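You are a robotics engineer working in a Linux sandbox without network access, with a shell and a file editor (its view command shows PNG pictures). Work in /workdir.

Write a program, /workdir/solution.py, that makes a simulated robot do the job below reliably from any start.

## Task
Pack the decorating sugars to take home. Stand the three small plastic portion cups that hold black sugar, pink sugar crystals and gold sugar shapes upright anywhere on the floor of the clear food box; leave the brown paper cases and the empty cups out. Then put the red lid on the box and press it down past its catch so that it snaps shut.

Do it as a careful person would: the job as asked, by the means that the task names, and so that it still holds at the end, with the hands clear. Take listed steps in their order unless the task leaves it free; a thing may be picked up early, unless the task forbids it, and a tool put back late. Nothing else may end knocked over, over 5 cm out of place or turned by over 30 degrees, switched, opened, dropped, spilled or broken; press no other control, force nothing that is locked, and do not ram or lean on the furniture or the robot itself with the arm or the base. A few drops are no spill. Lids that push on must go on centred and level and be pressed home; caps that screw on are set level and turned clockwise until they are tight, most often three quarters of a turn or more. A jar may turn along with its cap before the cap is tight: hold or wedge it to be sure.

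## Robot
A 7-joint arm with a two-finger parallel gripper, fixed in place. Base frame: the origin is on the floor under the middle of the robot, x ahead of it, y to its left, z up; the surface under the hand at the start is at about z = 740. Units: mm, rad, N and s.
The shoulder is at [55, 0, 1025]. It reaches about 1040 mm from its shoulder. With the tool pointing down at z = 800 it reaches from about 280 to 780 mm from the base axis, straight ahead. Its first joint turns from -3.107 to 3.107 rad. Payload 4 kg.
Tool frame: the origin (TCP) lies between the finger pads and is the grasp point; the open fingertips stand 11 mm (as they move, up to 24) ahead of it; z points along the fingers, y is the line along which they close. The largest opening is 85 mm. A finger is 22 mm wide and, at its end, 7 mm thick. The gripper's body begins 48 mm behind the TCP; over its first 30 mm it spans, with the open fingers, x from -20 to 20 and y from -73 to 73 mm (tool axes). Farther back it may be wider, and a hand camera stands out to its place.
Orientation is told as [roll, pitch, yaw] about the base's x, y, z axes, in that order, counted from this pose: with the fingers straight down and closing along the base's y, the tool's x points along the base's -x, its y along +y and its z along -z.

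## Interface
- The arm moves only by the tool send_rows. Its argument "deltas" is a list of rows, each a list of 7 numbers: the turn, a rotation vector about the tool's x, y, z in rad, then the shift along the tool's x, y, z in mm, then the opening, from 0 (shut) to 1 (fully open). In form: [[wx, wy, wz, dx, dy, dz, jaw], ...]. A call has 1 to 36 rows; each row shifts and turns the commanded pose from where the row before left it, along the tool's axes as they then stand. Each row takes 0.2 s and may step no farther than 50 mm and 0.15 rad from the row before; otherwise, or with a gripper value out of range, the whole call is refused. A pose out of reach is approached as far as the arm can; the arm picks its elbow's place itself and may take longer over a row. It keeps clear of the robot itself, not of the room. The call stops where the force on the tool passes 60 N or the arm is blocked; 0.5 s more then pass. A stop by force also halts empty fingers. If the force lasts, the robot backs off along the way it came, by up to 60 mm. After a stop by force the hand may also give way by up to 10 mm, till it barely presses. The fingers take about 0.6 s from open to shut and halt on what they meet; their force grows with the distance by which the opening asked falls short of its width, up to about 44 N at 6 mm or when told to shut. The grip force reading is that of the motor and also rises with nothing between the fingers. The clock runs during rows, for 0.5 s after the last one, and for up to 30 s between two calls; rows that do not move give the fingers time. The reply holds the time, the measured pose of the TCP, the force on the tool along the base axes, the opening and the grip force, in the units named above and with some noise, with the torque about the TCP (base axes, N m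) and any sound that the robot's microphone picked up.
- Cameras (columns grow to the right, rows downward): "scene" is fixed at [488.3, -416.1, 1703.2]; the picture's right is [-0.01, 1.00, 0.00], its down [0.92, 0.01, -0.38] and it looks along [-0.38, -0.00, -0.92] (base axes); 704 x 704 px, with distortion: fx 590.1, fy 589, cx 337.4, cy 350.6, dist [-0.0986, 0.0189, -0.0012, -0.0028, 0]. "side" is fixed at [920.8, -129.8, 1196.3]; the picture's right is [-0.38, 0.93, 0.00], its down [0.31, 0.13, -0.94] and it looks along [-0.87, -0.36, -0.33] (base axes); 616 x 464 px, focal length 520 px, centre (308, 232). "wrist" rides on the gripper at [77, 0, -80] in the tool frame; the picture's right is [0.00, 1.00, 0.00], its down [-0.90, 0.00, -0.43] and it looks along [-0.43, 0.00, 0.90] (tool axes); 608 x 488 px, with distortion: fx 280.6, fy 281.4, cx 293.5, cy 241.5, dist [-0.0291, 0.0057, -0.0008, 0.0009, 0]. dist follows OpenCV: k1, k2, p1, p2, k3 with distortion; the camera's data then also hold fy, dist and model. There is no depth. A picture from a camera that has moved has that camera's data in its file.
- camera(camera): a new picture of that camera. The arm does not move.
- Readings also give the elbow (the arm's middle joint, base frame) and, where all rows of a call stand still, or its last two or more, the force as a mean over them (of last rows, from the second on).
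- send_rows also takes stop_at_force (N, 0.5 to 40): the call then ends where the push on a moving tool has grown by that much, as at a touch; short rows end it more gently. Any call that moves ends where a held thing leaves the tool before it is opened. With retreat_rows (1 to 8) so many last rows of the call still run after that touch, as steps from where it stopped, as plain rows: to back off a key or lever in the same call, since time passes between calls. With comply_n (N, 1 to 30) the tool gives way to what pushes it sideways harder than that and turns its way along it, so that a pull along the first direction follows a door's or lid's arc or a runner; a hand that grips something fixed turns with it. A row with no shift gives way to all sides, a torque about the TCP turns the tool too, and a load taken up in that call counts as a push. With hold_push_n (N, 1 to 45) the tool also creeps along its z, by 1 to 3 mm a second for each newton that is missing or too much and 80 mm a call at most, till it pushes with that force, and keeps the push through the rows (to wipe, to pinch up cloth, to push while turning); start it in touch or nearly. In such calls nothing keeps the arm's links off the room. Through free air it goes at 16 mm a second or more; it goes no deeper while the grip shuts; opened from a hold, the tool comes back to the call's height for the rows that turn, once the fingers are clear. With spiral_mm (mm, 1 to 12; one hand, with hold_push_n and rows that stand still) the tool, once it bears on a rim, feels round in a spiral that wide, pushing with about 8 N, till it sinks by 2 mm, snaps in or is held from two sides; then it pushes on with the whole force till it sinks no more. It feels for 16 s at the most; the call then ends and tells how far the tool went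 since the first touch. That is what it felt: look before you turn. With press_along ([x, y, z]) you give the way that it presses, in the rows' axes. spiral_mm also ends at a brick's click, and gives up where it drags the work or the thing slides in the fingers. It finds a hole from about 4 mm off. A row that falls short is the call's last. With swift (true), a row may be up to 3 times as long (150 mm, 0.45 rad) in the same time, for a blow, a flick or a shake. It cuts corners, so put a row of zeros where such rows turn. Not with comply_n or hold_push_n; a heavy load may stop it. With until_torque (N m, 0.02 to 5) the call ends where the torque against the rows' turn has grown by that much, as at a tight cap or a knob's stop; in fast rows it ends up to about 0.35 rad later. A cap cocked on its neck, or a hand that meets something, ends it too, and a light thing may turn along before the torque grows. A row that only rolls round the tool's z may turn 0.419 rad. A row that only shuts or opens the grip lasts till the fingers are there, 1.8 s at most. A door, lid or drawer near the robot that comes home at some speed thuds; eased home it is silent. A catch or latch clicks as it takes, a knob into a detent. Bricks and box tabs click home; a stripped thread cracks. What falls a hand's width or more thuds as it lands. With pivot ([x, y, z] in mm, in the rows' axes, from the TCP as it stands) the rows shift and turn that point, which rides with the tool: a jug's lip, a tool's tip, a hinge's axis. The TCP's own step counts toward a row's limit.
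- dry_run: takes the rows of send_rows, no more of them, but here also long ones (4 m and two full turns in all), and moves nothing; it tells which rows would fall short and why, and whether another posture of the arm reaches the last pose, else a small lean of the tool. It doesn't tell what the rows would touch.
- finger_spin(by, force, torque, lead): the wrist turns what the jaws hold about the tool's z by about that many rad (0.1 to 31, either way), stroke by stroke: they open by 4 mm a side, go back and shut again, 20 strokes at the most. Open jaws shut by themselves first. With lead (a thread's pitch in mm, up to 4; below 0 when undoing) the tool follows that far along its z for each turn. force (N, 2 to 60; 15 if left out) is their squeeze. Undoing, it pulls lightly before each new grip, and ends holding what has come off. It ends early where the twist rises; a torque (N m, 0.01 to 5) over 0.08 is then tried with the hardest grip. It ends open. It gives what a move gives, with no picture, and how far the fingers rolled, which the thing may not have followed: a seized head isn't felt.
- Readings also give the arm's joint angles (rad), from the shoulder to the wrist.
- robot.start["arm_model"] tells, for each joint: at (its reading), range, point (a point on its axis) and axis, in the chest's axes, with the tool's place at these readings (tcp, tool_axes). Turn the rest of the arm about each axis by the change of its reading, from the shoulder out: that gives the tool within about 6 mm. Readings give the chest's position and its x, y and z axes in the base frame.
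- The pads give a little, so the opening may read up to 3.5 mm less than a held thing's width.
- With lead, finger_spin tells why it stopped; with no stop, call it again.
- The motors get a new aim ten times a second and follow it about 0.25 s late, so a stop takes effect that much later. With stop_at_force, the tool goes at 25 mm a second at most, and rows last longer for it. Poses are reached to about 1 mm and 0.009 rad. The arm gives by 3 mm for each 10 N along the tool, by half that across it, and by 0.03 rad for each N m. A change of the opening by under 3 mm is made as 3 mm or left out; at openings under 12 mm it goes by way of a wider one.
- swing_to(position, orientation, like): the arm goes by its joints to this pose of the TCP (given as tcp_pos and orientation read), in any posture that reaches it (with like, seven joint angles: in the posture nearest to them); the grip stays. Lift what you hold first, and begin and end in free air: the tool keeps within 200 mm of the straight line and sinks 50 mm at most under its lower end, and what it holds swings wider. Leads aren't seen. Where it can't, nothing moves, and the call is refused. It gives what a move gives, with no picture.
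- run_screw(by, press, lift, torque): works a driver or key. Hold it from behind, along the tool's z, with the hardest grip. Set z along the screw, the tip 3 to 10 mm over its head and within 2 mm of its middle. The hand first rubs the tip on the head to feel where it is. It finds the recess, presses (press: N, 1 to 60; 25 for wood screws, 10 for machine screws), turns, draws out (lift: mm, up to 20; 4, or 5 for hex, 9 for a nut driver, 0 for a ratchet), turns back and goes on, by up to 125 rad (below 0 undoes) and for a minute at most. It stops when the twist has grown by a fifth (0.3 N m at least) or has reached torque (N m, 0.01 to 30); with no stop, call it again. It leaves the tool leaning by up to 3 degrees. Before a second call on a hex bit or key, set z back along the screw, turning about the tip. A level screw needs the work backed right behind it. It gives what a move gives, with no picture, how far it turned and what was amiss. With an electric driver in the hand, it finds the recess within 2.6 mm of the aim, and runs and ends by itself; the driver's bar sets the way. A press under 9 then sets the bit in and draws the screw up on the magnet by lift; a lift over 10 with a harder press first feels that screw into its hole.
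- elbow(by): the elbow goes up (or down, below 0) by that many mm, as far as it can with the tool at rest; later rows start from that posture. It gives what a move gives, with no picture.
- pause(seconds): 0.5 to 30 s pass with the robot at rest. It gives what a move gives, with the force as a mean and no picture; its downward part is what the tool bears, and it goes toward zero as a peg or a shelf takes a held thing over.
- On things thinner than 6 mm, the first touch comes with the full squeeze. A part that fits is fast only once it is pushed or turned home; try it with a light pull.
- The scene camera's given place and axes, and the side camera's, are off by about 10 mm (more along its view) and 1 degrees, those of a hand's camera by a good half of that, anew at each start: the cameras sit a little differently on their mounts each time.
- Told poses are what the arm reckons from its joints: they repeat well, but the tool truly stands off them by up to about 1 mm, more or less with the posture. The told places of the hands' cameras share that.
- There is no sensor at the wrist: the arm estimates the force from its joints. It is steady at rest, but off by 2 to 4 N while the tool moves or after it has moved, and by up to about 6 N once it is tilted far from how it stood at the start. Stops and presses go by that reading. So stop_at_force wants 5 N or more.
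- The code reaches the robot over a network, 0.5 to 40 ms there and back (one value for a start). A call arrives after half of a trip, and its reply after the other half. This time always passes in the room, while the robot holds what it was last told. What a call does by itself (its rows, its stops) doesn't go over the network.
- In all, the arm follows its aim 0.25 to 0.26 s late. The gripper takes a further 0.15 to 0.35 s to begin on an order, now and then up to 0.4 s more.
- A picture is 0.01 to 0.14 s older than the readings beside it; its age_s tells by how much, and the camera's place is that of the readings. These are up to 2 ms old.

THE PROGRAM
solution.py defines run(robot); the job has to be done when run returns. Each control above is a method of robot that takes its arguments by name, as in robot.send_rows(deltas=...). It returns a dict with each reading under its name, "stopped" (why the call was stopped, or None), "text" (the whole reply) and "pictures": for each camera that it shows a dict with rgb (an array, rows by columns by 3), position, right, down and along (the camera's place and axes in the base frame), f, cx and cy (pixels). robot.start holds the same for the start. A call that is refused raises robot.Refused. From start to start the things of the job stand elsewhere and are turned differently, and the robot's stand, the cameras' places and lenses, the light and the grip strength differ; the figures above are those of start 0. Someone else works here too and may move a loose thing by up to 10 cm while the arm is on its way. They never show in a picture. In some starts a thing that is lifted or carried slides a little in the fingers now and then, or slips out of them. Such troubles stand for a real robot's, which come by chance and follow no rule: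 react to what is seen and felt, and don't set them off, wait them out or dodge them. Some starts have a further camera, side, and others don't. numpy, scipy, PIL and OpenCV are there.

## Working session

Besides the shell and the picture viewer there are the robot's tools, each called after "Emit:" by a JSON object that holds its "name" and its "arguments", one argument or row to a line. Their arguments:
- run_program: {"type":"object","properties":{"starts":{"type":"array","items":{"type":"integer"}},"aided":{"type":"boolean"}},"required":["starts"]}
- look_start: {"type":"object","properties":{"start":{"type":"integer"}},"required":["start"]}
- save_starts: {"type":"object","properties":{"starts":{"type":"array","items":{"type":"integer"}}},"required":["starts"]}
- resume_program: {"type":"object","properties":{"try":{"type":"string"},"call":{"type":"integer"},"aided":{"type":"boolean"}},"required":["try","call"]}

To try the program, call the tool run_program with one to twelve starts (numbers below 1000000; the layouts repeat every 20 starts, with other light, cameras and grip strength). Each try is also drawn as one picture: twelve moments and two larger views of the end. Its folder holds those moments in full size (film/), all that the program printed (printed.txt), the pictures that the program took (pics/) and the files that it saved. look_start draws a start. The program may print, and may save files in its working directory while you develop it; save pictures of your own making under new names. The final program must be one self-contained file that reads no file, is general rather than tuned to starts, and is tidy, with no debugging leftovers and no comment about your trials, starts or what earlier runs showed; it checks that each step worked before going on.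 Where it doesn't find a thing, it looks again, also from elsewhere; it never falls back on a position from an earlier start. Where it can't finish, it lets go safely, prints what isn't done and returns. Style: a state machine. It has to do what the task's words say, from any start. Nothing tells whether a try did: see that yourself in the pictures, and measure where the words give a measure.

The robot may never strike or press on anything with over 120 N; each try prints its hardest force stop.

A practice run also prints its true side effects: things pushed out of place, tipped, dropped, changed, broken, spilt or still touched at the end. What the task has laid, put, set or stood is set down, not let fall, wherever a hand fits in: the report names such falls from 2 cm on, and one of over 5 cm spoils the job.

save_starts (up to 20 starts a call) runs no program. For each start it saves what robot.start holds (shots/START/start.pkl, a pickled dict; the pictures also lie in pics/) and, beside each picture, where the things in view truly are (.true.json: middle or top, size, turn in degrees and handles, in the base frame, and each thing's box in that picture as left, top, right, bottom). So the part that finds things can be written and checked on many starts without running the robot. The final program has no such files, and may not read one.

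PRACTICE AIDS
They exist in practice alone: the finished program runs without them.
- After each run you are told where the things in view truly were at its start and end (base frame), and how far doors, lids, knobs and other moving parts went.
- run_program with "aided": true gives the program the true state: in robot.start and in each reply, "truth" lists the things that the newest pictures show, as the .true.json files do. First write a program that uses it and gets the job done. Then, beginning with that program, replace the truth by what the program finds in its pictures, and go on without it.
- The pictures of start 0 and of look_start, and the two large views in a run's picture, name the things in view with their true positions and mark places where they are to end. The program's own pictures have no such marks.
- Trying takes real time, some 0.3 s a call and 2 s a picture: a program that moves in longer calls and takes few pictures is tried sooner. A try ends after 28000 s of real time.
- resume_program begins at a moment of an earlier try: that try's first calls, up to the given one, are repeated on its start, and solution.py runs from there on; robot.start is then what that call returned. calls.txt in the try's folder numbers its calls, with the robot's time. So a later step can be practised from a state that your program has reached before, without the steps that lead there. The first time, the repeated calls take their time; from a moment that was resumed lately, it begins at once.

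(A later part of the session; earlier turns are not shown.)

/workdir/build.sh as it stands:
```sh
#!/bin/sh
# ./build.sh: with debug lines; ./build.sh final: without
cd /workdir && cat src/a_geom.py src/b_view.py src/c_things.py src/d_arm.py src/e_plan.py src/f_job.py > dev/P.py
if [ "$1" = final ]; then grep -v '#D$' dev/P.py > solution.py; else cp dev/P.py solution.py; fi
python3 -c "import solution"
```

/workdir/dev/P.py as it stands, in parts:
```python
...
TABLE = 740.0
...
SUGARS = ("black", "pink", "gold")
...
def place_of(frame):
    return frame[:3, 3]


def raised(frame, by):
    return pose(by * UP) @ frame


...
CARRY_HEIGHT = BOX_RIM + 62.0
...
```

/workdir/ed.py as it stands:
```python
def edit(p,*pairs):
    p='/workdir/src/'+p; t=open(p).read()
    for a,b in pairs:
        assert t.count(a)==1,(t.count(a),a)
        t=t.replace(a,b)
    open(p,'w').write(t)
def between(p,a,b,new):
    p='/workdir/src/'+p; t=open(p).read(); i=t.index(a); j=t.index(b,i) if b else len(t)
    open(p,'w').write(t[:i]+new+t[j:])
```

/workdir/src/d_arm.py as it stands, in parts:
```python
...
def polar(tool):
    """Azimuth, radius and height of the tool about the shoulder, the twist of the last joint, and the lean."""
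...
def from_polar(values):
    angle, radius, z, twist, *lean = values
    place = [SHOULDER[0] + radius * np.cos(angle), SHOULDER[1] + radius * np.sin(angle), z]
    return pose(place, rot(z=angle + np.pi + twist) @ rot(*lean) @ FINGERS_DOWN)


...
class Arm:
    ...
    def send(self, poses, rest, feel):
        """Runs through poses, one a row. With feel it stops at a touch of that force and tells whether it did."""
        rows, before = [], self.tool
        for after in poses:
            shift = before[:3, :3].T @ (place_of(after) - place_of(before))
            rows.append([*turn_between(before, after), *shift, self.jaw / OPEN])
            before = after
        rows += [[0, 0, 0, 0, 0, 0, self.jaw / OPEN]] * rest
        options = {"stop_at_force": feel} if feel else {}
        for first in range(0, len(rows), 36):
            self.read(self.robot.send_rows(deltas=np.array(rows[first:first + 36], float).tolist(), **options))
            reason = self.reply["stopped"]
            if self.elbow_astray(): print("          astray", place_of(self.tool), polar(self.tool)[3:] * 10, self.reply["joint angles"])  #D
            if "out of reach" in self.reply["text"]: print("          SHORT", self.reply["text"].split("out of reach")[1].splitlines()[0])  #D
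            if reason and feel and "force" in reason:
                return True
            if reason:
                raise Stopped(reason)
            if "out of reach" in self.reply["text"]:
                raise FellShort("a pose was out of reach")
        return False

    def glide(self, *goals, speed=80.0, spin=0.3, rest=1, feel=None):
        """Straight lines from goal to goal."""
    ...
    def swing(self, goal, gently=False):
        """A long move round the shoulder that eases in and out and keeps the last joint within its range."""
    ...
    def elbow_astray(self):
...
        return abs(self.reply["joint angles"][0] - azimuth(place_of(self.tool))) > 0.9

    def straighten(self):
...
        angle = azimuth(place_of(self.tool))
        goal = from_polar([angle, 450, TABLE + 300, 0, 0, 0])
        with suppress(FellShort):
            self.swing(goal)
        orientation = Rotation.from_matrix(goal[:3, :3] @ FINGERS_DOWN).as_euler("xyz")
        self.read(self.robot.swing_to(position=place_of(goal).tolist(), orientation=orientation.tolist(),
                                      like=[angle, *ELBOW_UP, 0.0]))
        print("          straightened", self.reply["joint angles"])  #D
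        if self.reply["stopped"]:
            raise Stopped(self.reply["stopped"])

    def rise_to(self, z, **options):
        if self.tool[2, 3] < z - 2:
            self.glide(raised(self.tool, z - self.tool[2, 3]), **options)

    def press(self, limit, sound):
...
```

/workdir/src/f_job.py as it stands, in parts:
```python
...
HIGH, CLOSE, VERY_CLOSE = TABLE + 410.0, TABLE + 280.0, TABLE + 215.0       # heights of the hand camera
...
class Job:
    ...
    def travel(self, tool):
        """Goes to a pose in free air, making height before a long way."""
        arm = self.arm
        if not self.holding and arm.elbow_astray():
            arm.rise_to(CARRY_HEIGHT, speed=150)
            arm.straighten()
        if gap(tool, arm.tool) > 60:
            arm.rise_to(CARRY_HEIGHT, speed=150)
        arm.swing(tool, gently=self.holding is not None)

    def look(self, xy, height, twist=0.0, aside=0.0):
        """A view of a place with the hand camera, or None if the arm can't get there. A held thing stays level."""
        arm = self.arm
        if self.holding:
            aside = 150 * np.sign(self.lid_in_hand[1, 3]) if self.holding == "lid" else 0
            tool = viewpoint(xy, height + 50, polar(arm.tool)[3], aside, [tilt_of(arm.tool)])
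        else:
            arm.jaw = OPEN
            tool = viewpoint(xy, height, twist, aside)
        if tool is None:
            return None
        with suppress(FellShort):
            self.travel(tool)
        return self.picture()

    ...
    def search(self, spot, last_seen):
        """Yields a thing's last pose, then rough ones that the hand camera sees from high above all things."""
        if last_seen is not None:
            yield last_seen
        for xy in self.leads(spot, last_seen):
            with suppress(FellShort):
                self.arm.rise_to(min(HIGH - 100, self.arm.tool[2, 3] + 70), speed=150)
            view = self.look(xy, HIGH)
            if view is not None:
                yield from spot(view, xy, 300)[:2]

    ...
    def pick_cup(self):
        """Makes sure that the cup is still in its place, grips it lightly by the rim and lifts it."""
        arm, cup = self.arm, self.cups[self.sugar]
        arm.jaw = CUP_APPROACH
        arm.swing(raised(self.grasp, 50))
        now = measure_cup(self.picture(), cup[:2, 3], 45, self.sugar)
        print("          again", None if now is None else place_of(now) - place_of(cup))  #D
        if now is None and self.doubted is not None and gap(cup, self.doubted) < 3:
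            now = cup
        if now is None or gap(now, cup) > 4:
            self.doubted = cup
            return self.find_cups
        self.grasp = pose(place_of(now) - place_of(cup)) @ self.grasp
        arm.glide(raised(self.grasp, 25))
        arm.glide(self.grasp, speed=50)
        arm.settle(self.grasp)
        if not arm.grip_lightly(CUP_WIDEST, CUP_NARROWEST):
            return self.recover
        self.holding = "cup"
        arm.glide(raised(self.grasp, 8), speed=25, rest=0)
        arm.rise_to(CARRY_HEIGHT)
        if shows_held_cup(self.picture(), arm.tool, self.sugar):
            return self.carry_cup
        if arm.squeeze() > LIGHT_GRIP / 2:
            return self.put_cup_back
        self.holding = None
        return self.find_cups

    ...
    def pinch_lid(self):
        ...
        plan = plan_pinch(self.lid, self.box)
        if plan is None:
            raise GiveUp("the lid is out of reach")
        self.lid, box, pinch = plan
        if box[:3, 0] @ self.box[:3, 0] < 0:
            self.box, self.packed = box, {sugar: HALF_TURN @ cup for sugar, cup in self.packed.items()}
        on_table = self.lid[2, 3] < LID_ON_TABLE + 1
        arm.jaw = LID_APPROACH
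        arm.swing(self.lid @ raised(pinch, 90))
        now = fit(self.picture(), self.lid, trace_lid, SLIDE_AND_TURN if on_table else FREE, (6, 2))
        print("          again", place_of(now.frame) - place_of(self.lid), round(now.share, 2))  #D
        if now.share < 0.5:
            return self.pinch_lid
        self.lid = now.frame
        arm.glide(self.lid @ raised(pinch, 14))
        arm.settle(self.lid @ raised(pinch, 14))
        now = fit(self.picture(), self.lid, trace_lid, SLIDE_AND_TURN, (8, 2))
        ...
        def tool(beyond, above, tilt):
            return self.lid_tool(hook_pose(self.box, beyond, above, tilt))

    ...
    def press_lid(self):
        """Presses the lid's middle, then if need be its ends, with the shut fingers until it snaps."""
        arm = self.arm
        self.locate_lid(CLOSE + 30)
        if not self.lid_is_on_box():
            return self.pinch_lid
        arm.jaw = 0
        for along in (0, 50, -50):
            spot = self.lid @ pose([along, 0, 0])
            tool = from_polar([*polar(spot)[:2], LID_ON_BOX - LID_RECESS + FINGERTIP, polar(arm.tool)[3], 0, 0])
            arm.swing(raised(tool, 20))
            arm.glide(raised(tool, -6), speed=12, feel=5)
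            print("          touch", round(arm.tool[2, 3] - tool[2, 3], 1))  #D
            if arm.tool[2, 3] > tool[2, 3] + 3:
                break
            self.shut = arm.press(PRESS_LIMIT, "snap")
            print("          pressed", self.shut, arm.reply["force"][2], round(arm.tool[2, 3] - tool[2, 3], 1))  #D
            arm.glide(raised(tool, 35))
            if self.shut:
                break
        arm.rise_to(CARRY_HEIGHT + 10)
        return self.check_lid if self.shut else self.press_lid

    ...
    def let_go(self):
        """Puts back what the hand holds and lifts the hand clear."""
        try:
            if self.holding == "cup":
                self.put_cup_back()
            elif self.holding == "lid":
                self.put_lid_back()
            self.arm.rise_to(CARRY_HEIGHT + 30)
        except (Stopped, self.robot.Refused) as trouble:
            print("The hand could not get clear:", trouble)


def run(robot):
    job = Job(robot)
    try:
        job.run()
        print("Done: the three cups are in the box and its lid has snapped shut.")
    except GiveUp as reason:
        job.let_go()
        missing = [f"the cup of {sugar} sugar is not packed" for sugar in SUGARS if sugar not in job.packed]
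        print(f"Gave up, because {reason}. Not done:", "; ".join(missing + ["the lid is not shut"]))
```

```bash
cd /workdir && head -22 runs/043_start1005/printed.txt | cut -c1-170; echo; head -22 runs/043_start1009/printed.txt | cut -c1-170; python3 - <<'E'
import glob,pickle
import numpy as np
for f in sorted(glob.glob('shots/*/start.pkl'),key=lambda f:int(f.split('/')[1])):
    s=pickle.load(open(f,'rb'))
    p=s['tcp_pos']; az=np.arctan2(p[1],p[0]-60)
    print(f.split('/')[1],np.round(p),round(az,2),s['joint angles'])
E
```

```text
   0.0 s  calibrate
          mount [0.89, -1.19, 2.97, -0.0, 0.09, 1.3] [480.5 289.8 767. ] [89.8] 1.0 False
  17.8 s  find_box
          drift 0.8
          astray [ 383.8  -62.4 1052.8] [ 0.  -0.   2.5] [1.293, -0.431, 1.042, 2.002, 0.515, 1.166, -0.595]
          astray [ 501.6  -84.3 1039.7] [ 0.  -0.  -0.1] [2.175, -0.625, 1.841, 1.473, 0.599, 1.499, -0.515]
          straightened [-0.22, 0.349, -0.035, 1.449, 0.012, 1.342, -0.003]
          box [414.2 -93.1 808. ] [163.] 0.95
          packed
  36.2 s  find_cups
          grasp pink 5.5 0.35
  44.0 s  pick_cup
          again [-0.5  0.   0. ]
          grip 41.5 41.6 0.55
          grip 40.6 41.3 1.52
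          in hand 0.46
  63.4 s  carry_cup
  68.7 s  stand_cup
          drift -0.88
          still [-0.1 -0.1] 0.74 177.0
          still [ 0.  -0.1] 0.68 117.0
          still [-0.2 -0.2] 0.41 78.0

   0.0 s  calibrate
          astray [258.6 201.2 894. ] [-1.7 -0.   2.5] [2.255, 0.124, 1.566, 2.485, -0.258, 0.414, 0.141]
          straightened [0.77, 0.354, -0.028, 1.442, 0.012, 1.353, -0.007]
          mount [0.81, -1.26, 2.77, -0.71, -0.3, 0.48] [329.6 190.6 767. ] [90.] 1.0 False
  26.8 s  find_box
          drift 0.4
          astray [ 336.6  -43.  1053.2] [-0.   0.   2.5] [1.164, -0.497, 0.791, 2.093, 0.511, 1.225, -0.686]
          astray [ 504.7  -68.4 1039.5] [ 0.  0. -0.] [2.208, -0.63, 1.827, 1.477, 0.609, 1.499, -0.525]
          straightened [-0.154, 0.347, 0.005, 1.45, -0.003, 1.342, 0.003]
          box [385.  -37.6 808. ] [141.5] 1.0
          packed
  44.9 s  find_cups
          grasp pink 9.6 0.0
  52.0 s  pick_cup
          again [-0.2  0.6  0. ]
          grip 41.5 41.5 1.0
          in hand 0.32
  67.2 s  carry_cup
  71.0 s  stand_cup
          drift -0.23
          still [0.  0.8] 0.85 162.0
          still [-0.  -0.2] 0.82 123.0
0 [ -58. -456. 1044.] -1.82 [-1.595, 0.401, 0.356, 1.375, -0.14, 1.388, -1.19]
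1 [ 414. -326. 1090.] -0.74 [-0.522, 0.414, 0.374, 1.211, -0.147, 1.541, -2.272]
2 [ 510. -111. 1046.] -0.24 [0.265, 0.44, 0.799, 1.41, -0.312, 1.421, -2.609]
3 [ 364. -269. 1088.] -0.72 [-0.592, 0.22, 0.178, 1.473, -0.04, 1.45, -2.372]
4 [ 355.  354. 1038.] 0.88 [0.829, 0.375, -0.066, 1.419, 0.026, 1.346, 2.244]
5 [398. 249. 997.] 0.63 [0.415, 0.328, -0.291, 1.641, 0.099, 1.187, 2.412]
6 [ 474. -267. 1027.] -0.57 [-0.251, 0.48, 0.534, 1.344, -0.241, 1.381, -2.365]
7 [ 352.  296. 1017.] 0.79 [0.747, 0.288, -0.054, 1.614, 0.014, 1.241, 2.34]
8 [ 536.  -88. 1020.] -0.18 [0.288, 0.506, 0.78, 1.395, -0.354, 1.382, -2.648]
9 [ 416.  196. 1074.] 0.5 [0.063, 0.281, -0.588, 1.487, 0.157, 1.419, 2.487]
10 [ 435. -149. 1093.] -0.38 [-0.026, 0.222, 0.463, 1.471, -0.099, 1.471, -2.655]
11 [ 449. -307. 1066.] -0.67 [-0.417, 0.459, 0.429, 1.229, -0.185, 1.492, -2.32]
12 [  32. -445.  985.] -1.63 [-1.634, 0.38, 0.007, 1.585, -0.003, 1.18, -1.504]
13 [ 324.  319. 1044.] 0.88 [0.791, 0.267, -0.112, 1.553, 0.03, 1.319, 2.234]
14 [ 316. -334. 1065.] -0.92 [-0.915, 0.267, 0.007, 1.482, -0.002, 1.391, -2.22]
15 [ -15.  459. 1004.] 1.73 [1.632, 0.415, -0.147, 1.475, 0.063, 1.258, 1.354]
16 [361. 262. 997.] 0.72 [0.546, 0.276, -0.213, 1.709, 0.063, 1.164, 2.365]
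17 [ 338. -289. 1055.] -0.81 [-0.782, 0.225, 0.035, 1.573, -0.007, 1.344, -2.323]
18 [ 429. -164. 1076.] -0.42 [-0.028, 0.232, 0.511, 1.518, -0.113, 1.419, -2.597]
19 [349. 338. 989.] 0.86 [0.771, 0.379, -0.124, 1.583, 0.049, 1.183, 2.236]
20 [ 475. -263. 1014.] -0.57 [-0.255, 0.483, 0.506, 1.375, -0.234, 1.342, -2.375]
21 [ 460. -215. 1053.] -0.49 [-0.061, 0.386, 0.654, 1.421, -0.236, 1.412, -2.424]
22 [452. 302. 993.] 0.66 [0.539, 0.492, -0.182, 1.391, 0.089, 1.267, 2.414]
23 [ 497.  246. 1015.] 0.51 [0.253, 0.524, -0.436, 1.307, 0.218, 1.356, 2.457]
24 [ 138.  416. 1085.] 1.39 [1.326, 0.269, -0.073, 1.417, 0.017, 1.454, 1.745]
25 [ 438. -139. 1090.] -0.35 [-0.035, 0.22, 0.415, 1.48, -0.087, 1.461, -2.69]
26 [ 335. -253.  998.] -0.74 [-0.618, 0.208, 0.155, 1.785, -0.033, 1.154, -2.353]
27 [ 476. -263. 1030.] -0.56 [-0.225, 0.48, 0.559, 1.337, -0.25, 1.395, -2.363]
28 [ 497.  -75. 1049.] -0.17 [0.201, 0.349, 0.541, 1.463, -0.18, 1.381, -2.793]
29 [ 437. -144. 1068.] -0.37 [-0.051, 0.227, 0.41, 1.543, -0.093, 1.388, -2.672]
30 [ 453.  -79. 1083.] -0.2 [0.061, 0.215, 0.337, 1.503, -0.072, 1.436, -2.862]
31 [ 349.  300. 1027.] 0.8 [0.759, 0.281, -0.054, 1.59, 0.016, 1.271, 2.327]
32 [ -11. -460. 1022.] -1.72 [-1.723, 0.394, 0.005, 1.442, -0.002, 1.306, -1.414]
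33 [ 382.  186. 1026.] 0.53 [0.0, 0.234, -0.646, 1.712, 0.147, 1.244, 2.461]
34 [493.  -5. 991.] -0.01 [0.827, 0.698, 1.47, 1.648, -0.7, 1.445, -2.426]
35 [ 312.  338. 1093.] 0.93 [0.906, 0.262, -0.031, 1.401, 0.007, 1.477, 2.206]
36 [ 441. -160. 1085.] -0.4 [-0.016, 0.253, 0.515, 1.464, -0.124, 1.457, -2.611]
37 [ 450.  -93. 1034.] -0.23 [0.281, 0.267, 0.675, 1.641, -0.171, 1.295, -2.717]
38 [ 496.   35. 1071.] 0.08 [-0.572, 0.499, -1.075, 1.386, 0.435, 1.51, 2.667]
39 [ 460.  214. 1036.] 0.49 [0.103, 0.422, -0.588, 1.429, 0.236, 1.36, 2.442]
```

```bash
cd /workdir && python3 - <<'E'
from ed import edit
edit('d_arm.py',
 ("""        if self.tool[2, 3] < z - 2:
            self.glide(raised(self.tool, z - self.tool[2, 3]), **options)
""", """        \"\"\"Goes straight up to a height, or as far as the arm can.\"\"\"
        if self.tool[2, 3] < z - 2:
            with suppress(FellShort):
                self.glide(raised(self.tool, z - self.tool[2, 3]), **options)
"""),
 ("""            if self.elbow_astray(): print("          astray", place_of(self.tool), polar(self.tool)[3:] * 10, self.reply["joint angles"])  #D
""", ""),
 ("""        goal = from_polar([angle, 450, TABLE + 300, 0, 0, 0])
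""", """        goal = from_polar([angle, 450, TABLE + 300, 0, 0, 0])
        print("          straighten from", place_of(self.tool), self.reply["joint angles"])  #D
        self.rise_to(TABLE + 140, speed=150)
"""),
 ("""        print("          straightened", self.reply["joint angles"])  #D
""", ""),
)
edit('f_job.py',
 ("""            arm.rise_to(CARRY_HEIGHT, speed=150)
            arm.straighten()
""", """            arm.straighten()
"""),
 ("""    def look(self, xy, height, twist=0.0, aside=0.0):
""", """    def hover(self, tool):
        \"\"\"Brings the empty hand over a thing, in a posture that leaves the joints room for the work there.\"\"\"
        with suppress(FellShort):
            self.arm.swing(tool)
        if self.arm.elbow_astray():
            self.arm.straighten()
            self.arm.swing(tool)

    def look(self, xy, height, twist=0.0, aside=0.0):
"""),
 ("""            with suppress(FellShort):
                self.arm.rise_to(min(HIGH""", """            self.arm.rise_to(min(HIGH"""),
 ("arm.swing(raised(self.grasp, 50))", "self.hover(raised(self.grasp, 50))"),
 ("arm.swing(self.lid @ raised(pinch, 90))", "self.hover(self.lid @ raised(pinch, 90))"),
 ("arm.swing(raised(tool, 20))", "self.hover(raised(tool, 20))"),
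 ("""        if self.holding:
            return self.carry_cup if self.holding == "cup" else self.carry_lid
        return self.pinch_lid if len(self.packed) == len(SUGARS) else self.find_box
""", """        if self.holding == "cup":
            return self.put_cup_back if arm.elbow_astray() else self.carry_cup
        if self.holding == "lid":
            return self.put_lid_back if arm.elbow_astray() else self.carry_lid
        return self.pinch_lid if len(self.packed) == len(SUGARS) else self.find_box
"""),
)
E
./build.sh; sed -n '/def elbow_astray/,/def press/p' src/d_arm.py; sed -n '/def travel/,/def leads/p' src/f_job.py
```

```text
    def elbow_astray(self):
        """Near the base the elbow can wander round the shoulder, till the first joint has no range left."""
        return abs(self.reply["joint angles"][0] - azimuth(place_of(self.tool))) > 0.9

    def straighten(self):
        """Takes up the plain posture, high over all things. The hand tilts on the way, so it has to be empty."""
        angle = azimuth(place_of(self.tool))
        goal = from_polar([angle, 450, TABLE + 300, 0, 0, 0])
        print("          straighten from", place_of(self.tool), self.reply["joint angles"])  #D
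        self.rise_to(TABLE + 140, speed=150)
        with suppress(FellShort):
            self.swing(goal)
        orientation = Rotation.from_matrix(goal[:3, :3] @ FINGERS_DOWN).as_euler("xyz")
        self.read(self.robot.swing_to(position=place_of(goal).tolist(), orientation=orientation.tolist(),
                                      like=[angle, *ELBOW_UP, 0.0]))
        if self.reply["stopped"]:
            raise Stopped(self.reply["stopped"])

    def rise_to(self, z, **options):
        """Goes straight up to a height, or as far as the arm can."""
        if self.tool[2, 3] < z - 2:
            with suppress(FellShort):
                self.glide(raised(self.tool, z - self.tool[2, 3]), **options)

    def press(self, limit, sound):
    def travel(self, tool):
        """Goes to a pose in free air, making height before a long way."""
        arm = self.arm
        if not self.holding and arm.elbow_astray():
            arm.straighten()
        if gap(tool, arm.tool) > 60:
            arm.rise_to(CARRY_HEIGHT, speed=150)
        arm.swing(tool, gently=self.holding is not None)

    def hover(self, tool):
        """Brings the empty hand over a thing, in a posture that leaves the joints room for the work there."""
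        with suppress(FellShort):
            self.arm.swing(tool)
        if self.arm.elbow_astray():
            self.arm.straighten()
            self.arm.swing(tool)

    def look(self, xy, height, twist=0.0, aside=0.0):
        """A view of a place with the hand camera, or None if the arm can't get there. A held thing stays level."""
        arm = self.arm
        if self.holding:
            aside = 150 * np.sign(self.lid_in_hand[1, 3]) if self.holding == "lid" else 0
            tool = viewpoint(xy, height + 50, polar(arm.tool)[3], aside, [tilt_of(arm.tool)])
        else:
            arm.jaw = OPEN
            tool = viewpoint(xy, height, twist, aside)
        if tool is None:
            return None
        with suppress(FellShort):
            self.travel(tool)
        return self.picture()

    def leads(self, spot, last_seen):
```

```bash
cd /workdir && python3 - <<'E'
from ed import edit
edit('f_job.py',
 ("""def run(robot):
""", """def run(robot):
    globals()["print"] = partial(__import__("builtins").print, file=open("log.txt", "w"), flush=True)  #D
"""))
E
./build.sh
cat > dev/sum.sh <<'E'
#!/bin/sh
for d in "$@"; do echo "== $d"; f=$(find $d -name log.txt | head -1); [ -z "$f" ] && f=$d/printed.txt
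grep -E "SHORT|straighten|stopped|Done|Gave|near end|pressed|put_|survey" $f | cut -c1-150 | sed 's/^ *//'; done
E
chmod +x dev/sum.sh
```

```text
(no output)
```

Emit:
{"name": "run_program", "arguments": {
  "starts": [1010,1011,1012,1013,1014,1015,1016,1017,1018,1019]
}}

```text
start 1010: the program ran to its end; ended at 221 s after 183 calls; force stops 0; side effects: none; picture: runs/044_start1010/film.png
truly, at the start (base frame, mm): portion cup of black sugar middle [697.0, -67.0, 755.0], turned 90.0 degrees; box top [411.0, -14.0, 744.0], turned 96.0 degrees; portion cup of pink sugar crystals middle [725.0, -27.0, 755.0], turned 90.0 degrees; portion cup of gold sugar shapes middle [741.0, 43.0, 755.0], turned -7.0 degrees; take-home box middle [411.0, -14.0, 774.0], turned 96.0 degrees; baking case of rainbow sprinkles middle [624.0, -47.0, 755.0], turned 90.0 degrees; table sponge middle [537.0, -315.0, 756.0]; frog pattern card middle [655.0, -200.0, 740.0], its own corners [[725.0, -308.0, 740.0], [726.0, -92.0, 740.0], [586.0, -92.0, 740.0], [585.0, -308.0, 740.0]], 100% lying open; baking case of sugar pearls middle [662.0, 33.0, 755.0], turned 90.0 degrees; lid middle [380.0, 190.0, 758.0], turned 90.0 degrees
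truly, at the end (base frame, mm): portion cup of black sugar middle [384.0, 0.0, 759.0], turned 86.0 degrees; box top [411.0, -7.0, 744.0], turned 95.0 degrees; portion cup of pink sugar crystals middle [436.0, 4.0, 759.0], turned 49.0 degrees; portion cup of gold sugar shapes middle [414.0, -46.0, 759.0], turned -95.0 degrees; take-home box middle [411.0, -7.0, 774.0], turned 95.0 degrees; lid middle [411.0, -7.0, 806.0], turned 95.0 degrees; baking case of rainbow sprinkles middle [624.0, -47.0, 755.0], turned 90.0 degrees; baking case of sugar pearls middle [662.0, 33.0, 755.0], turned 90.0 degrees; wiping cloth middle [592.0, 188.0, 741.0], its own corners [[676.0, 98.0, 742.0], [681.0, 267.0, 742.0], [513.0, 274.0, 741.0], [508.0, 105.0, 741.0]], 100% lying open; table sponge middle [537.0, -315.0, 756.0]; frog pattern card middle [655.0, -200.0, 740.0], its own corners [[725.0, -308.0, 740.0], [726.0, -92.0, 740.0], [586.0, -92.0, 740.0], [585.0, -308.0, 740.0]], 100% lying open

start 1011: the program ran to its end; ended at 223 s after 181 calls; force stops 0; side effects: none; picture: runs/044_start1011/film.png
truly, at the start (base frame, mm): portion cup of black sugar middle [797.0, -67.0, 755.0], turned 90.0 degrees; box top [538.0, -4.0, 744.0], turned -21.0 degrees; portion cup of pink sugar crystals middle [825.0, -27.0, 755.0], turned 90.0 degrees; portion cup of gold sugar shapes middle [823.0, 164.0, 755.0], turned 180.0 degrees; take-home box middle [538.0, -4.0, 774.0], turned -21.0 degrees; lid middle [480.0, 190.0, 758.0], turned 90.0 degrees; teaspoon middle [480.0, 535.0, 747.0], turned -180.0 degrees; teaspoon middle [462.0, 571.0, 747.0], turned 178.0 degrees; teaspoon middle [484.0, 607.0, 747.0], turned 176.0 degrees
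truly, at the end (base frame, mm): portion cup of black sugar middle [534.0, 25.0, 759.0], turned 135.0 degrees; box top [534.0, -1.0, 744.0], turned -21.0 degrees; portion cup of pink sugar crystals middle [516.0, -21.0, 759.0], turned 161.0 degrees; portion cup of gold sugar shapes middle [570.0, -14.0, 759.0], turned 147.0 degrees; take-home box middle [534.0, -1.0, 774.0], turned -21.0 degrees; lid middle [534.0, -1.0, 806.0], turned 159.0 degrees; baking case of rainbow sprinkles middle [724.0, -47.0, 755.0], turned 90.0 degrees; baking case of sugar pearls middle [762.0, 33.0, 755.0], turned 90.0 degrees; table sponge middle [637.0, -315.0, 756.0]; frog pattern card middle [755.0, -200.0, 740.0], its own corners [[825.0, -308.0, 740.0], [826.0, -92.0, 740.0], [686.0, -92.0, 740.0], [685.0, -308.0, 740.0]], 100% lying open; wiping cloth middle [691.0, 188.0, 741.0], its own corners [[775.0, 98.0, 742.0], [781.0, 266.0, 742.0], [613.0, 275.0, 741.0], [606.0, 106.0, 741.0]], 100% lying open

start 1012: the program ran to its end; ended at 197 s after 163 calls; force stops 0; side effects: none; picture: runs/044_start1012/film.png
truly, at the start (base frame, mm): portion cup of black sugar middle [148.0, -644.0, 755.0], turned -149.0 degrees; box top [112.0, -484.0, 744.0], turned 140.0 degrees; portion cup of pink sugar crystals middle [387.0, -709.0, 755.0], turned 45.0 degrees; portion cup of gold sugar shapes middle [344.0, -540.0, 755.0], turned 122.0 degrees; take-home box middle [112.0, -484.0, 774.0], turned 140.0 degrees; lid middle [297.0, -311.0, 758.0], turned 45.0 degrees; wiping cloth middle [445.0, -463.0, 741.0], its own corners [[441.0, -585.0, 742.0], [564.0, -470.0, 742.0], [450.0, -346.0, 741.0], [327.0, -461.0, 741.0]], 100% lying open; baking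 case of sugar pearls middle [385.0, -622.0, 755.0], turned 45.0 degrees; baking case of rainbow sprinkles middle [302.0, -651.0, 755.0], turned 45.0 degrees; teaspoon middle [541.0, -67.0, 747.0], turned 135.0 degrees; pan of teal food paint middle [660.0, -448.0, 747.0], turned 33.0 degrees
truly, at the end (base frame, mm): portion cup of black sugar middle [114.0, -456.0, 759.0], turned 179.0 degrees; box top [107.0, -481.0, 744.0], turned 140.0 degrees; portion cup of pink sugar crystals middle [81.0, -496.0, 759.0], turned -19.0 degrees; portion cup of gold sugar shapes middle [135.0, -505.0, 759.0], turned -176.0 degrees; take-home box middle [107.0, -481.0, 774.0], turned 140.0 degrees; lid middle [107.0, -481.0, 806.0], turned -40.0 degrees; baking case of rainbow sprinkles middle [302.0, -651.0, 755.0], turned 45.0 degrees; baking case of sugar pearls middle [385.0, -622.0, 755.0], turned 45.0 degrees; wiping cloth middle [445.0, -463.0, 741.0], its own corners [[441.0, -585.0, 742.0], [564.0, -470.0, 742.0], [450.0, -346.0, 741.0], [327.0, -461.0, 741.0]], 100% lying open; table sponge middle [51.0, -779.0, 756.0]; frog pattern card middle [216.0, -782.0, 740.0], its own corners [[188.0, -907.0, 740.0], [342.0, -755.0, 740.0], [243.0, -656.0, 740.0], [90.0, -808.0, 740.0]], 100% lying open

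start 1013: the program ran to its end; ended at 215 s after 165 calls; force stops 0; side effects: none; picture: runs/044_start1013/film.png
truly, at the start (base frame, mm): portion cup of black sugar middle [697.0, -67.0, 755.0], turned 90.0 degrees; box top [403.0, -54.0, 744.0], turned 149.0 degrees; portion cup of pink sugar crystals middle [725.0, -28.0, 755.0], turned 90.0 degrees; portion cup of gold sugar shapes middle [707.0, 163.0, 755.0], turned 103.0 degrees; take-home box middle [403.0, -54.0, 774.0], turned 149.0 degrees; lid middle [380.0, 190.0, 758.0], turned 90.0 degrees; wiping cloth middle [592.0, 187.0, 741.0], its own corners [[676.0, 98.0, 742.0], [681.0, 267.0, 742.0], [513.0, 274.0, 741.0], [508.0, 105.0, 741.0]], 100% lying open; baking case of sugar pearls middle [662.0, 33.0, 755.0], turned 90.0 degrees; baking case of rainbow sprinkles middle [624.0, -47.0, 755.0], turned 90.0 degrees; pan of teal food paint middle [734.0, 350.0, 747.0], turned 78.0 degrees; yellow icing dollop middle [822.0, -7.0, 749.0]; frog pattern card middle [655.0, -200.0, 740.0], its own corners [[725.0, -308.0, 740.0], [726.0, -92.0, 740.0], [586.0, -92.0, 740.0], [585.0, -308.0, 740.0]], 100% lying open
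truly, at the end (base frame, mm): portion cup of black sugar middle [376.0, -70.0, 759.0], turned 138.0 degrees; box top [399.0, -52.0, 744.0], turned 148.0 degrees; portion cup of pink sugar crystals middle [403.0, -27.0, 759.0], turned 87.0 degrees; portion cup of gold sugar shapes middle [432.0, -73.0, 759.0], turned 57.0 degrees; take-home box middle [399.0, -52.0, 774.0], turned 148.0 degrees; lid middle [399.0, -52.0, 806.0], turned 148.0 degrees; baking case of rainbow sprinkles middle [624.0, -47.0, 755.0], turned 90.0 degrees; table sponge middle [537.0, -315.0, 756.0]; frog pattern card middle [655.0, -200.0, 740.0], its own corners [[725.0, -308.0, 740.0], [726.0, -92.0, 740.0], [586.0, -92.0, 740.0], [585.0, -308.0, 740.0]], 100% lying open; baking case of sugar pearls middle [662.0, 33.0, 755.0], turned 90.0 degrees; wiping cloth middle [592.0, 187.0, 741.0], its own corners [[676.0, 98.0, 742.0], [681.0, 267.0, 742.0], [513.0, 274.0, 741.0], [508.0, 105.0, 741.0]], 100% lying open

start 1014: the program ran to its end; ended at 221 s after 164 calls; force stops 0; side effects: none; picture: runs/044_start1014/film.png
truly, at the start (base frame, mm): portion cup of black sugar middle [647.0, -67.0, 755.0], turned 90.0 degrees; box top [278.0, -167.0, 744.0], turned -90.0 degrees; portion cup of pink sugar crystals middle [675.0, -27.0, 755.0], turned 90.0 degrees; portion cup of gold sugar shapes middle [684.0, 17.0, 755.0], turned 90.0 degrees; take-home box middle [278.0, -167.0, 774.0], turned -90.0 degrees; baking case of rainbow sprinkles middle [574.0, -47.0, 755.0], turned 90.0 degrees; baking case of sugar pearls middle [612.0, 33.0, 755.0], turned 90.0 degrees; lid middle [330.0, 190.0, 758.0], turned 90.0 degrees; wiping cloth middle [542.0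, 188.0, 741.0], its own corners [[626.0, 98.0, 742.0], [631.0, 267.0, 742.0], [463.0, 274.0, 741.0], [458.0, 105.0, 741.0]], 100% lying open; frog pattern card middle [605.0, -200.0, 740.0], its own corners [[675.0, -308.0, 740.0], [676.0, -92.0, 740.0], [536.0, -92.0, 740.0], [535.0, -308.0, 740.0]], 100% lying open
truly, at the end (base frame, mm): portion cup of black sugar middle [281.0, -217.0, 759.0], turned -9.0 degrees; box top [279.0, -173.0, 744.0], turned -90.0 degrees; portion cup of pink sugar crystals middle [303.0, -162.0, 759.0], turned -9.0 degrees; portion cup of gold sugar shapes middle [256.0, -175.0, 759.0], turned 73.0 degrees; take-home box middle [279.0, -173.0, 774.0], turned -90.0 degrees; lid middle [279.0, -173.0, 806.0], turned 89.0 degrees; table sponge middle [487.0, -315.0, 756.0]; baking case of rainbow sprinkles middle [574.0, -47.0, 755.0], turned 90.0 degrees; frog pattern card middle [605.0, -200.0, 740.0], its own corners [[675.0, -308.0, 740.0], [676.0, -92.0, 740.0], [536.0, -92.0, 740.0], [535.0, -308.0, 740.0]], 100% lying open

start 1015: the program ran to its end; ended at 207 s after 164 calls; force stops 0; side effects: none; picture: runs/044_start1015/film.png
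truly, at the start (base frame, mm): portion cup of black sugar middle [317.0, 697.0, 755.0], turned 180.0 degrees; box top [391.0, 392.0, 744.0], turned -15.0 degrees; portion cup of pink sugar crystals middle [278.0, 725.0, 755.0], turned 180.0 degrees; portion cup of gold sugar shapes middle [195.0, 783.0, 755.0], turned -92.0 degrees; take-home box middle [391.0, 392.0, 774.0], turned -15.0 degrees; lid middle [60.0, 380.0, 758.0], turned 180.0 degrees; baking case of rainbow sprinkles middle [297.0, 623.0, 755.0], turned 180.0 degrees
truly, at the end (base frame, mm): portion cup of black sugar middle [327.0, 413.0, 759.0], turned 141.0 degrees; box top [329.0, 383.0, 744.0], turned -15.0 degrees; portion cup of pink sugar crystals middle [314.0, 361.0, 759.0], turned -179.0 degrees; portion cup of gold sugar shapes middle [367.0, 374.0, 759.0], turned 173.0 degrees; take-home box middle [329.0, 383.0, 774.0], turned -15.0 degrees; lid middle [329.0, 383.0, 806.0], turned 166.0 degrees; baking case of rainbow sprinkles middle [297.0, 623.0, 755.0], turned 180.0 degrees; table sponge middle [565.0, 537.0, 756.0]; baking case of sugar pearls middle [218.0, 662.0, 755.0], turned 180.0 degrees; frog pattern card middle [450.0, 655.0, 740.0], its own corners [[559.0, 725.0, 740.0], [343.0, 725.0, 740.0], [342.0, 585.0, 740.0], [558.0, 585.0, 740.0]], 100% lying open; wiping cloth middle [63.0, 592.0, 741.0], its own corners [[152.0, 676.0, 742.0], [-16.0, 681.0, 742.0], [-24.0, 513.0, 741.0], [145.0, 508.0, 741.0]], 100% lying open

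start 1016: the program ran to its end; ended at 227 s after 174 calls; force stops 0; side effects: none; picture: runs/044_start1016/film.png
truly, at the start (base frame, mm): portion cup of black sugar middle [626.0, 185.0, 755.0], turned 89.0 degrees; box top [449.0, 69.0, 744.0], turned -137.0 degrees; portion cup of pink sugar crystals middle [709.0, 387.0, 755.0], turned 135.0 degrees; portion cup of gold sugar shapes middle [684.0, 425.0, 755.0], turned 135.0 degrees; take-home box middle [449.0, 69.0, 774.0], turned -137.0 degrees
truly, at the end (base frame, mm): portion cup of black sugar middle [491.0, 26.0, 759.0], turned 39.0 degrees; box top [515.0, 15.0, 744.0], turned -137.0 degrees; portion cup of pink sugar crystals middle [526.0, -12.0, 759.0], turned 116.0 degrees; portion cup of gold sugar shapes middle [543.0, 42.0, 759.0], turned 145.0 degrees; take-home box middle [515.0, 15.0, 774.0], turned -137.0 degrees; lid middle [515.0, 15.0, 806.0], turned 43.0 degrees; table sponge middle [779.0, 51.0, 756.0]; baking case of rainbow sprinkles middle [651.0, 302.0, 755.0], turned 135.0 degrees; frog pattern card middle [782.0, 216.0, 740.0], its own corners [[907.0, 188.0, 740.0], [755.0, 342.0, 740.0], [656.0, 243.0, 740.0], [808.0, 90.0, 740.0]], 100% lying open; baking case of sugar pearls middle [622.0, 385.0, 755.0], turned 135.0 degrees; wiping cloth middle [463.0, 445.0, 741.0], its own corners [[585.0, 441.0, 742.0], [470.0, 564.0, 742.0], [346.0, 450.0, 741.0], [461.0, 327.0, 741.0]], 100% lying open

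start 1017: the program ran to its end; ended at 239 s after 196 calls; force stops 0; side effects: none; picture: runs/044_start1017/film.png
truly, at the start (base frame, mm): portion cup of black sugar middle [573.0, 78.0, 755.0], turned 103.0 degrees; box top [430.0, -191.0, 744.0], turned -116.0 degrees; portion cup of pink sugar crystals middle [775.0, 23.0, 755.0], turned 90.0 degrees; portion cup of gold sugar shapes middle [814.0, 103.0, 755.0], turned -59.0 degrees; take-home box middle [430.0, -191.0, 774.0], turned -116.0 degrees; lid middle [430.0, 240.0, 758.0], turned 90.0 degrees; teaspoon middle [430.0, 585.0, 747.0], turned -180.0 degrees
truly, at the end (base frame, mm): portion cup of black sugar middle [455.0, -199.0, 759.0], turned 69.0 degrees; box top [426.0, -197.0, 744.0], turned -115.0 degrees; portion cup of pink sugar crystals middle [406.0, -176.0, 759.0], turned 62.0 degrees; portion cup of gold sugar shapes middle [410.0, -232.0, 759.0], turned 177.0 degrees; take-home box middle [426.0, -197.0, 774.0], turned -115.0 degrees; lid middle [426.0, -197.0, 806.0], turned 65.0 degrees; table sponge middle [587.0, -265.0, 756.0]; frog pattern card middle [705.0, -150.0, 740.0], its own corners [[775.0, -258.0, 740.0], [776.0, -42.0, 740.0], [636.0, -42.0, 740.0], [635.0, -258.0, 740.0]], 100% lying open; baking case of rainbow sprinkles middle [674.0, 3.0, 755.0], turned 90.0 degrees

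start 1018: the program ran to its end; ended at 201 s after 152 calls; force stops 0; side effects: none; picture: runs/044_start1018/film.png
truly, at the start (base frame, mm): portion cup of black sugar middle [697.0, -17.0, 755.0], turned 90.0 degrees; box top [310.0, -34.0, 744.0], turned 172.0 degrees; portion cup of pink sugar crystals middle [725.0, 23.0, 755.0], turned 90.0 degrees; portion cup of gold sugar shapes middle [757.0, 104.0, 755.0], turned 68.0 degrees; take-home box middle [310.0, -34.0, 774.0], turned 172.0 degrees; baking case of rainbow sprinkles middle [624.0, 3.0, 755.0], turned 90.0 degrees; baking case of sugar pearls middle [662.0, 83.0, 755.0], turned 90.0 degrees; lid middle [380.0, 240.0, 758.0], turned 90.0 degrees; wiping cloth middle [592.0, 238.0, 741.0], its own corners [[676.0, 148.0, 742.0], [681.0, 317.0, 742.0], [513.0, 324.0, 741.0], [508.0, 155.0, 741.0]], 100% lying open; frog pattern card middle [655.0, -150.0, 740.0], its own corners [[725.0, -258.0, 740.0], [726.0, -42.0, 740.0], [586.0, -42.0, 740.0], [585.0, -258.0, 740.0]], 100% lying open; table sponge middle [537.0, -265.0, 756.0]; yellow icing dollop middle [822.0, 44.0, 749.0]
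truly, at the end (base frame, mm): portion cup of black sugar middle [312.0, -68.0, 759.0], turned -17.0 degrees; box top [315.0, -35.0, 744.0], turned 172.0 degrees; portion cup of pink sugar crystals middle [320.0, -21.0, 759.0], turned 96.0 degrees; portion cup of gold sugar shapes middle [359.0, -45.0, 759.0], turned 51.0 degrees; take-home box middle [315.0, -35.0, 774.0], turned 172.0 degrees; lid middle [315.0, -35.0, 806.0], turned 172.0 degrees; table sponge middle [537.0, -265.0, 756.0]; baking case of rainbow sprinkles middle [624.0, 3.0, 755.0], turned 90.0 degrees; frog pattern card middle [655.0, -150.0, 740.0], its own corners [[725.0, -258.0, 740.0], [726.0, -42.0, 740.0], [586.0, -42.0, 740.0], [585.0, -258.0, 740.0]], 100% lying open; baking case of sugar pearls middle [662.0, 83.0, 755.0], turned 90.0 degrees

start 1019: the program ran to its end; ended at 211 s after 174 calls; force stops 0; side effects: none; picture: runs/044_start1019/film.png
truly, at the start (base frame, mm): portion cup of black sugar middle [621.0, -110.0, 755.0], turned 4.0 degrees; box top [483.0, 94.0, 744.0], turned 171.0 degrees; portion cup of pink sugar crystals middle [825.0, 73.0, 755.0], turned 90.0 degrees; portion cup of gold sugar shapes middle [848.0, 143.0, 755.0], turned -78.0 degrees; take-home box middle [483.0, 94.0, 774.0], turned 171.0 degrees; lid middle [480.0, 290.0, 758.0], turned 90.0 degrees; baking case of rainbow sprinkles middle [724.0, 53.0, 755.0], turned 90.0 degrees; wiping cloth middle [692.0, 288.0, 741.0], its own corners [[776.0, 198.0, 742.0], [781.0, 367.0, 742.0], [613.0, 374.0, 741.0], [608.0, 205.0, 741.0]], 100% lying open
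truly, at the end (base frame, mm): portion cup of black sugar middle [425.0, 153.0, 759.0], turned 82.0 degrees; box top [430.0, 126.0, 744.0], turned 171.0 degrees; portion cup of pink sugar crystals middle [418.0, 105.0, 759.0], turned 176.0 degrees; portion cup of gold sugar shapes middle [467.0, 121.0, 759.0], turned -96.0 degrees; take-home box middle [430.0, 126.0, 774.0], turned 171.0 degrees; lid middle [430.0, 126.0, 806.0], turned 171.0 degrees; baking case of rainbow sprinkles middle [724.0, 53.0, 755.0], turned 90.0 degrees; baking case of sugar pearls middle [762.0, 133.0, 755.0], turned 90.0 degrees; wiping cloth middle [692.0, 288.0, 741.0], its own corners [[776.0, 198.0, 742.0], [781.0, 367.0, 742.0], [613.0, 374.0, 741.0], [608.0, 205.0, 741.0]], 100% lying open; table sponge middle [637.0, -215.0, 756.0]; frog pattern card middle [755.0, -100.0, 740.0], its own corners [[825.0, -208.0, 740.0], [826.0, 8.0, 740.0], [686.0, 8.0, 740.0], [685.0, -208.0, 740.0]], 100% lying open
```

```bash
cd /workdir && dev/sum.sh runs/044_*
```

```text
== runs/044_start1010
straighten from [304.5 212.1 963.4] [1.775, 0.264, 1.03, 2.002, 0.03, 1.031, -1.719]
near end True 0.2 [0.7, -0.3, 2.5]
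pressed True 34.4 -0.8
Done: the three cups are in the box and its lid has snapped shut.
== runs/044_start1011
straighten from [417.2 212.7 963.3] [1.492, 0.606, 1.23, 1.733, -0.347, 1.169, -1.29]
stopped: stopped in row 10: the held thing left the tool; the commanded pose is now the measured one
near end True 0.9 [-0.5, -0.3, 0.1]
pressed True 33.4 -2.1
Done: the three cups are in the box and its lid has snapped shut.
== runs/044_start1012
straighten from [ 300.7 -238.3  963. ] [0.262, 0.321, 1.058, 1.958, -0.028, 1.045, -1.642]
near end True 0.0 [1.0, -3.1, -0.3]
pressed True 19.4 -1.8
Done: the three cups are in the box and its lid has snapped shut.
== runs/044_start1013
survey 1 [ 5.2 -3.6  9.4  1.1  0.3  0.8]
straighten from [ 312.6 -160.3 1071.2] [0.637, -0.115, 1.105, 1.826, 0.108, 1.365, -0.129]
near end True 0.3 [2.0, -2.3, 0.8]
straighten from [327.9  -9.8 880. ] [-0.939, 0.396, -1.133, 2.281, 0.536, 0.757, 0.449]
pressed True 22.2 -2.4
Done: the three cups are in the box and its lid has snapped shut.
== runs/044_start1014
straighten from [ 253.6  170.2 1053.6] [-1.751, 0.335, -2.621, 2.094, 0.229, 1.1, -0.237]
straighten from [266.4 208.1 963.2] [1.857, 0.159, 0.944, 2.075, 0.134, 1.035, -1.868]
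near end True -0.1 [0.9, 1.0, 1.0]
pressed True 33.0 -2.0
Done: the three cups are in the box and its lid has snapped shut.
== runs/044_start1015
near end True 0.5 [-0.3, -0.4, 0.9]
pressed True 22.8 -1.2
Done: the three cups are in the box and its lid has snapped shut.
== runs/044_start1016
straighten from [ 381.1   59.3 1052.3] [1.51, -0.347, 0.991, 2.007, 0.408, 1.114, -0.478]
near end True -0.3 [0.6, -0.9, 2.7]
pressed True 26.3 -1.3
Done: the three cups are in the box and its lid has snapped shut.
== runs/044_start1017
straighten from [356.2 258.3 963.5] [1.709, 0.529, 1.204, 1.805, -0.276, 1.124, -1.353]
stopped: stopped in row 5: the held thing left the tool; the commanded pose is now the measured one
stopped: stopped in row 1: the held thing left the tool; the commanded pose is now the measured one
near end True 1.4 [2.4, -2.5, 1.9]
pressed True 32.1 -1.7
Done: the three cups are in the box and its lid has snapped shut.
== runs/044_start1018
straighten from [ 298.4  234.6 1053.3] [-0.295, -0.147, -0.904, 1.943, -0.18, 1.049, 0.229]
straighten from [300.2 250.2 964.1] [1.73, 0.302, 0.909, 1.93, 0.016, 1.052, -1.693]
near end True -0.2 [0.0, 1.1, 2.5]
pressed True 25.9 -1.8
Done: the three cups are in the box and its lid has snapped shut.
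== runs/044_start1019
near end True 0.0 [-0.8, -0.1, 2.4]
pressed True 32.5 -1.7
Done: the three cups are in the box and its lid has snapped shut.
```

```bash
cd /workdir && for s in 1011 1017; do f=$(find runs/044_start$s -name log.txt); grep -B5 -A8 "stopped" $f | cut -c1-120; echo ======; done; grep -h -A12 "stopped" runs/039_start1004/printed.txt | head -5
```

```text
          again [ 0.3 -0.3  0. ] 0.92
          again [-0.3  0.4  0. ] 0.56
          pinched 11.9 [-0.3  0.4  0. ] [ 0.  0. -0.] 0.47 787.3
          held [-0.2 -0.3 -4.6] [ 0.2  3.3 -0. ] 0.62
 164.5 s  carry_lid
          stopped: stopped in row 10: the held thing left the tool; the commanded pose is now the measured one
 166.9 s  recover
 169.9 s  pinch_lid
          lid [579.   85.  804.8] [-55.9  32.6]
          again [0.5 0.3 1. ] 0.91
          again [-0.1  0.4 -0.2] 0.44
          pinched 11.9 [ 0.5 -0.4  0. ] [ 0.   0.  -0.3] 0.38 793.6
          held [-0.2  0.3  1.4] [ 0.3 -1.   0.2] 0.55
 182.5 s  carry_lid
======
 149.7 s  pinch_lid
          lid [430.1 239.1 767. ] [89.9  0. ]
          again [-0.  0.  0.] 0.85
          again [0.1 0.6 0. ] 0.5
          pinched 12.0 [ 0.4 -0.5  0. ] [ 0.   0.  -0.1] 0.44 787.5
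          stopped: stopped in row 5: the held thing left the tool; the commanded pose is now the measured one
 165.8 s  recover
 168.8 s  pinch_lid
          lid [430.  240.3 767. ] [90.8  0. ]
          again [0.3 0.  0. ] 0.84
          again [-0.2  0.6  0. ] 0.5
          pinched 12.0 [ 0.4 -0.2  0. ] [ 0.   0.  -0.1] 0.44 787.4
          held [-0.  -0.1  0.1] [ 0.1 -0.1 -0.1] 0.43
 183.8 s  carry_lid
          held [-0.  -0.3 -0.1] [-0.2  0.1 -0.1] 0.43
          still [-0.  -0.7] 0.5 135.0
 188.2 s  seat_lid
          drift 0.22
          stopped: stopped in row 1: the held thing left the tool; the commanded pose is now the measured one
 190.3 s  recover
 192.9 s  pinch_lid
          lid [ 449.4 -160.8  822.1] [63.4  7.6]
          again [0.8 0.9 0.1] 0.93
          again [-0.  -0.2  0. ] 0.4
          pinched 12.0 [ 0.5 -0.3 -0. ] [-0.  -0.  -0.1] 0.29 850.8
          held [-0.7  0.4  1.8] [-1.5 -1.3 -0.2] 0.46
 203.6 s  carry_lid
======
          stopped: stopped in row 1: the held thing left the tool; the commanded pose is now the measured one
 133.6 s  recover
 137.9 s  find_box
 141.6 s  find_cups
 145.6 s  pick_cup
```

```bash
cd /workdir && ./build.sh final; grep -c "#D" solution.py; awk 'length>120{print FNR": "length}' solution.py; grep -n "print(\|open(\|truth" solution.py; cp solution.py final_v2.py
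```

```text
0
859:            print(f"{self.arm.reply['clock']:6.1f} s  {name}")
863:                print("          stopped:", trouble)
1291:            print("The hand could not get clear:", trouble)
1298:        print("Done: the three cups are in the box and its lid has snapped shut.")
1302:        print(f"Gave up, because {reason}. Not done:", "; ".join(missing + ["the lid is not shut"]))
```

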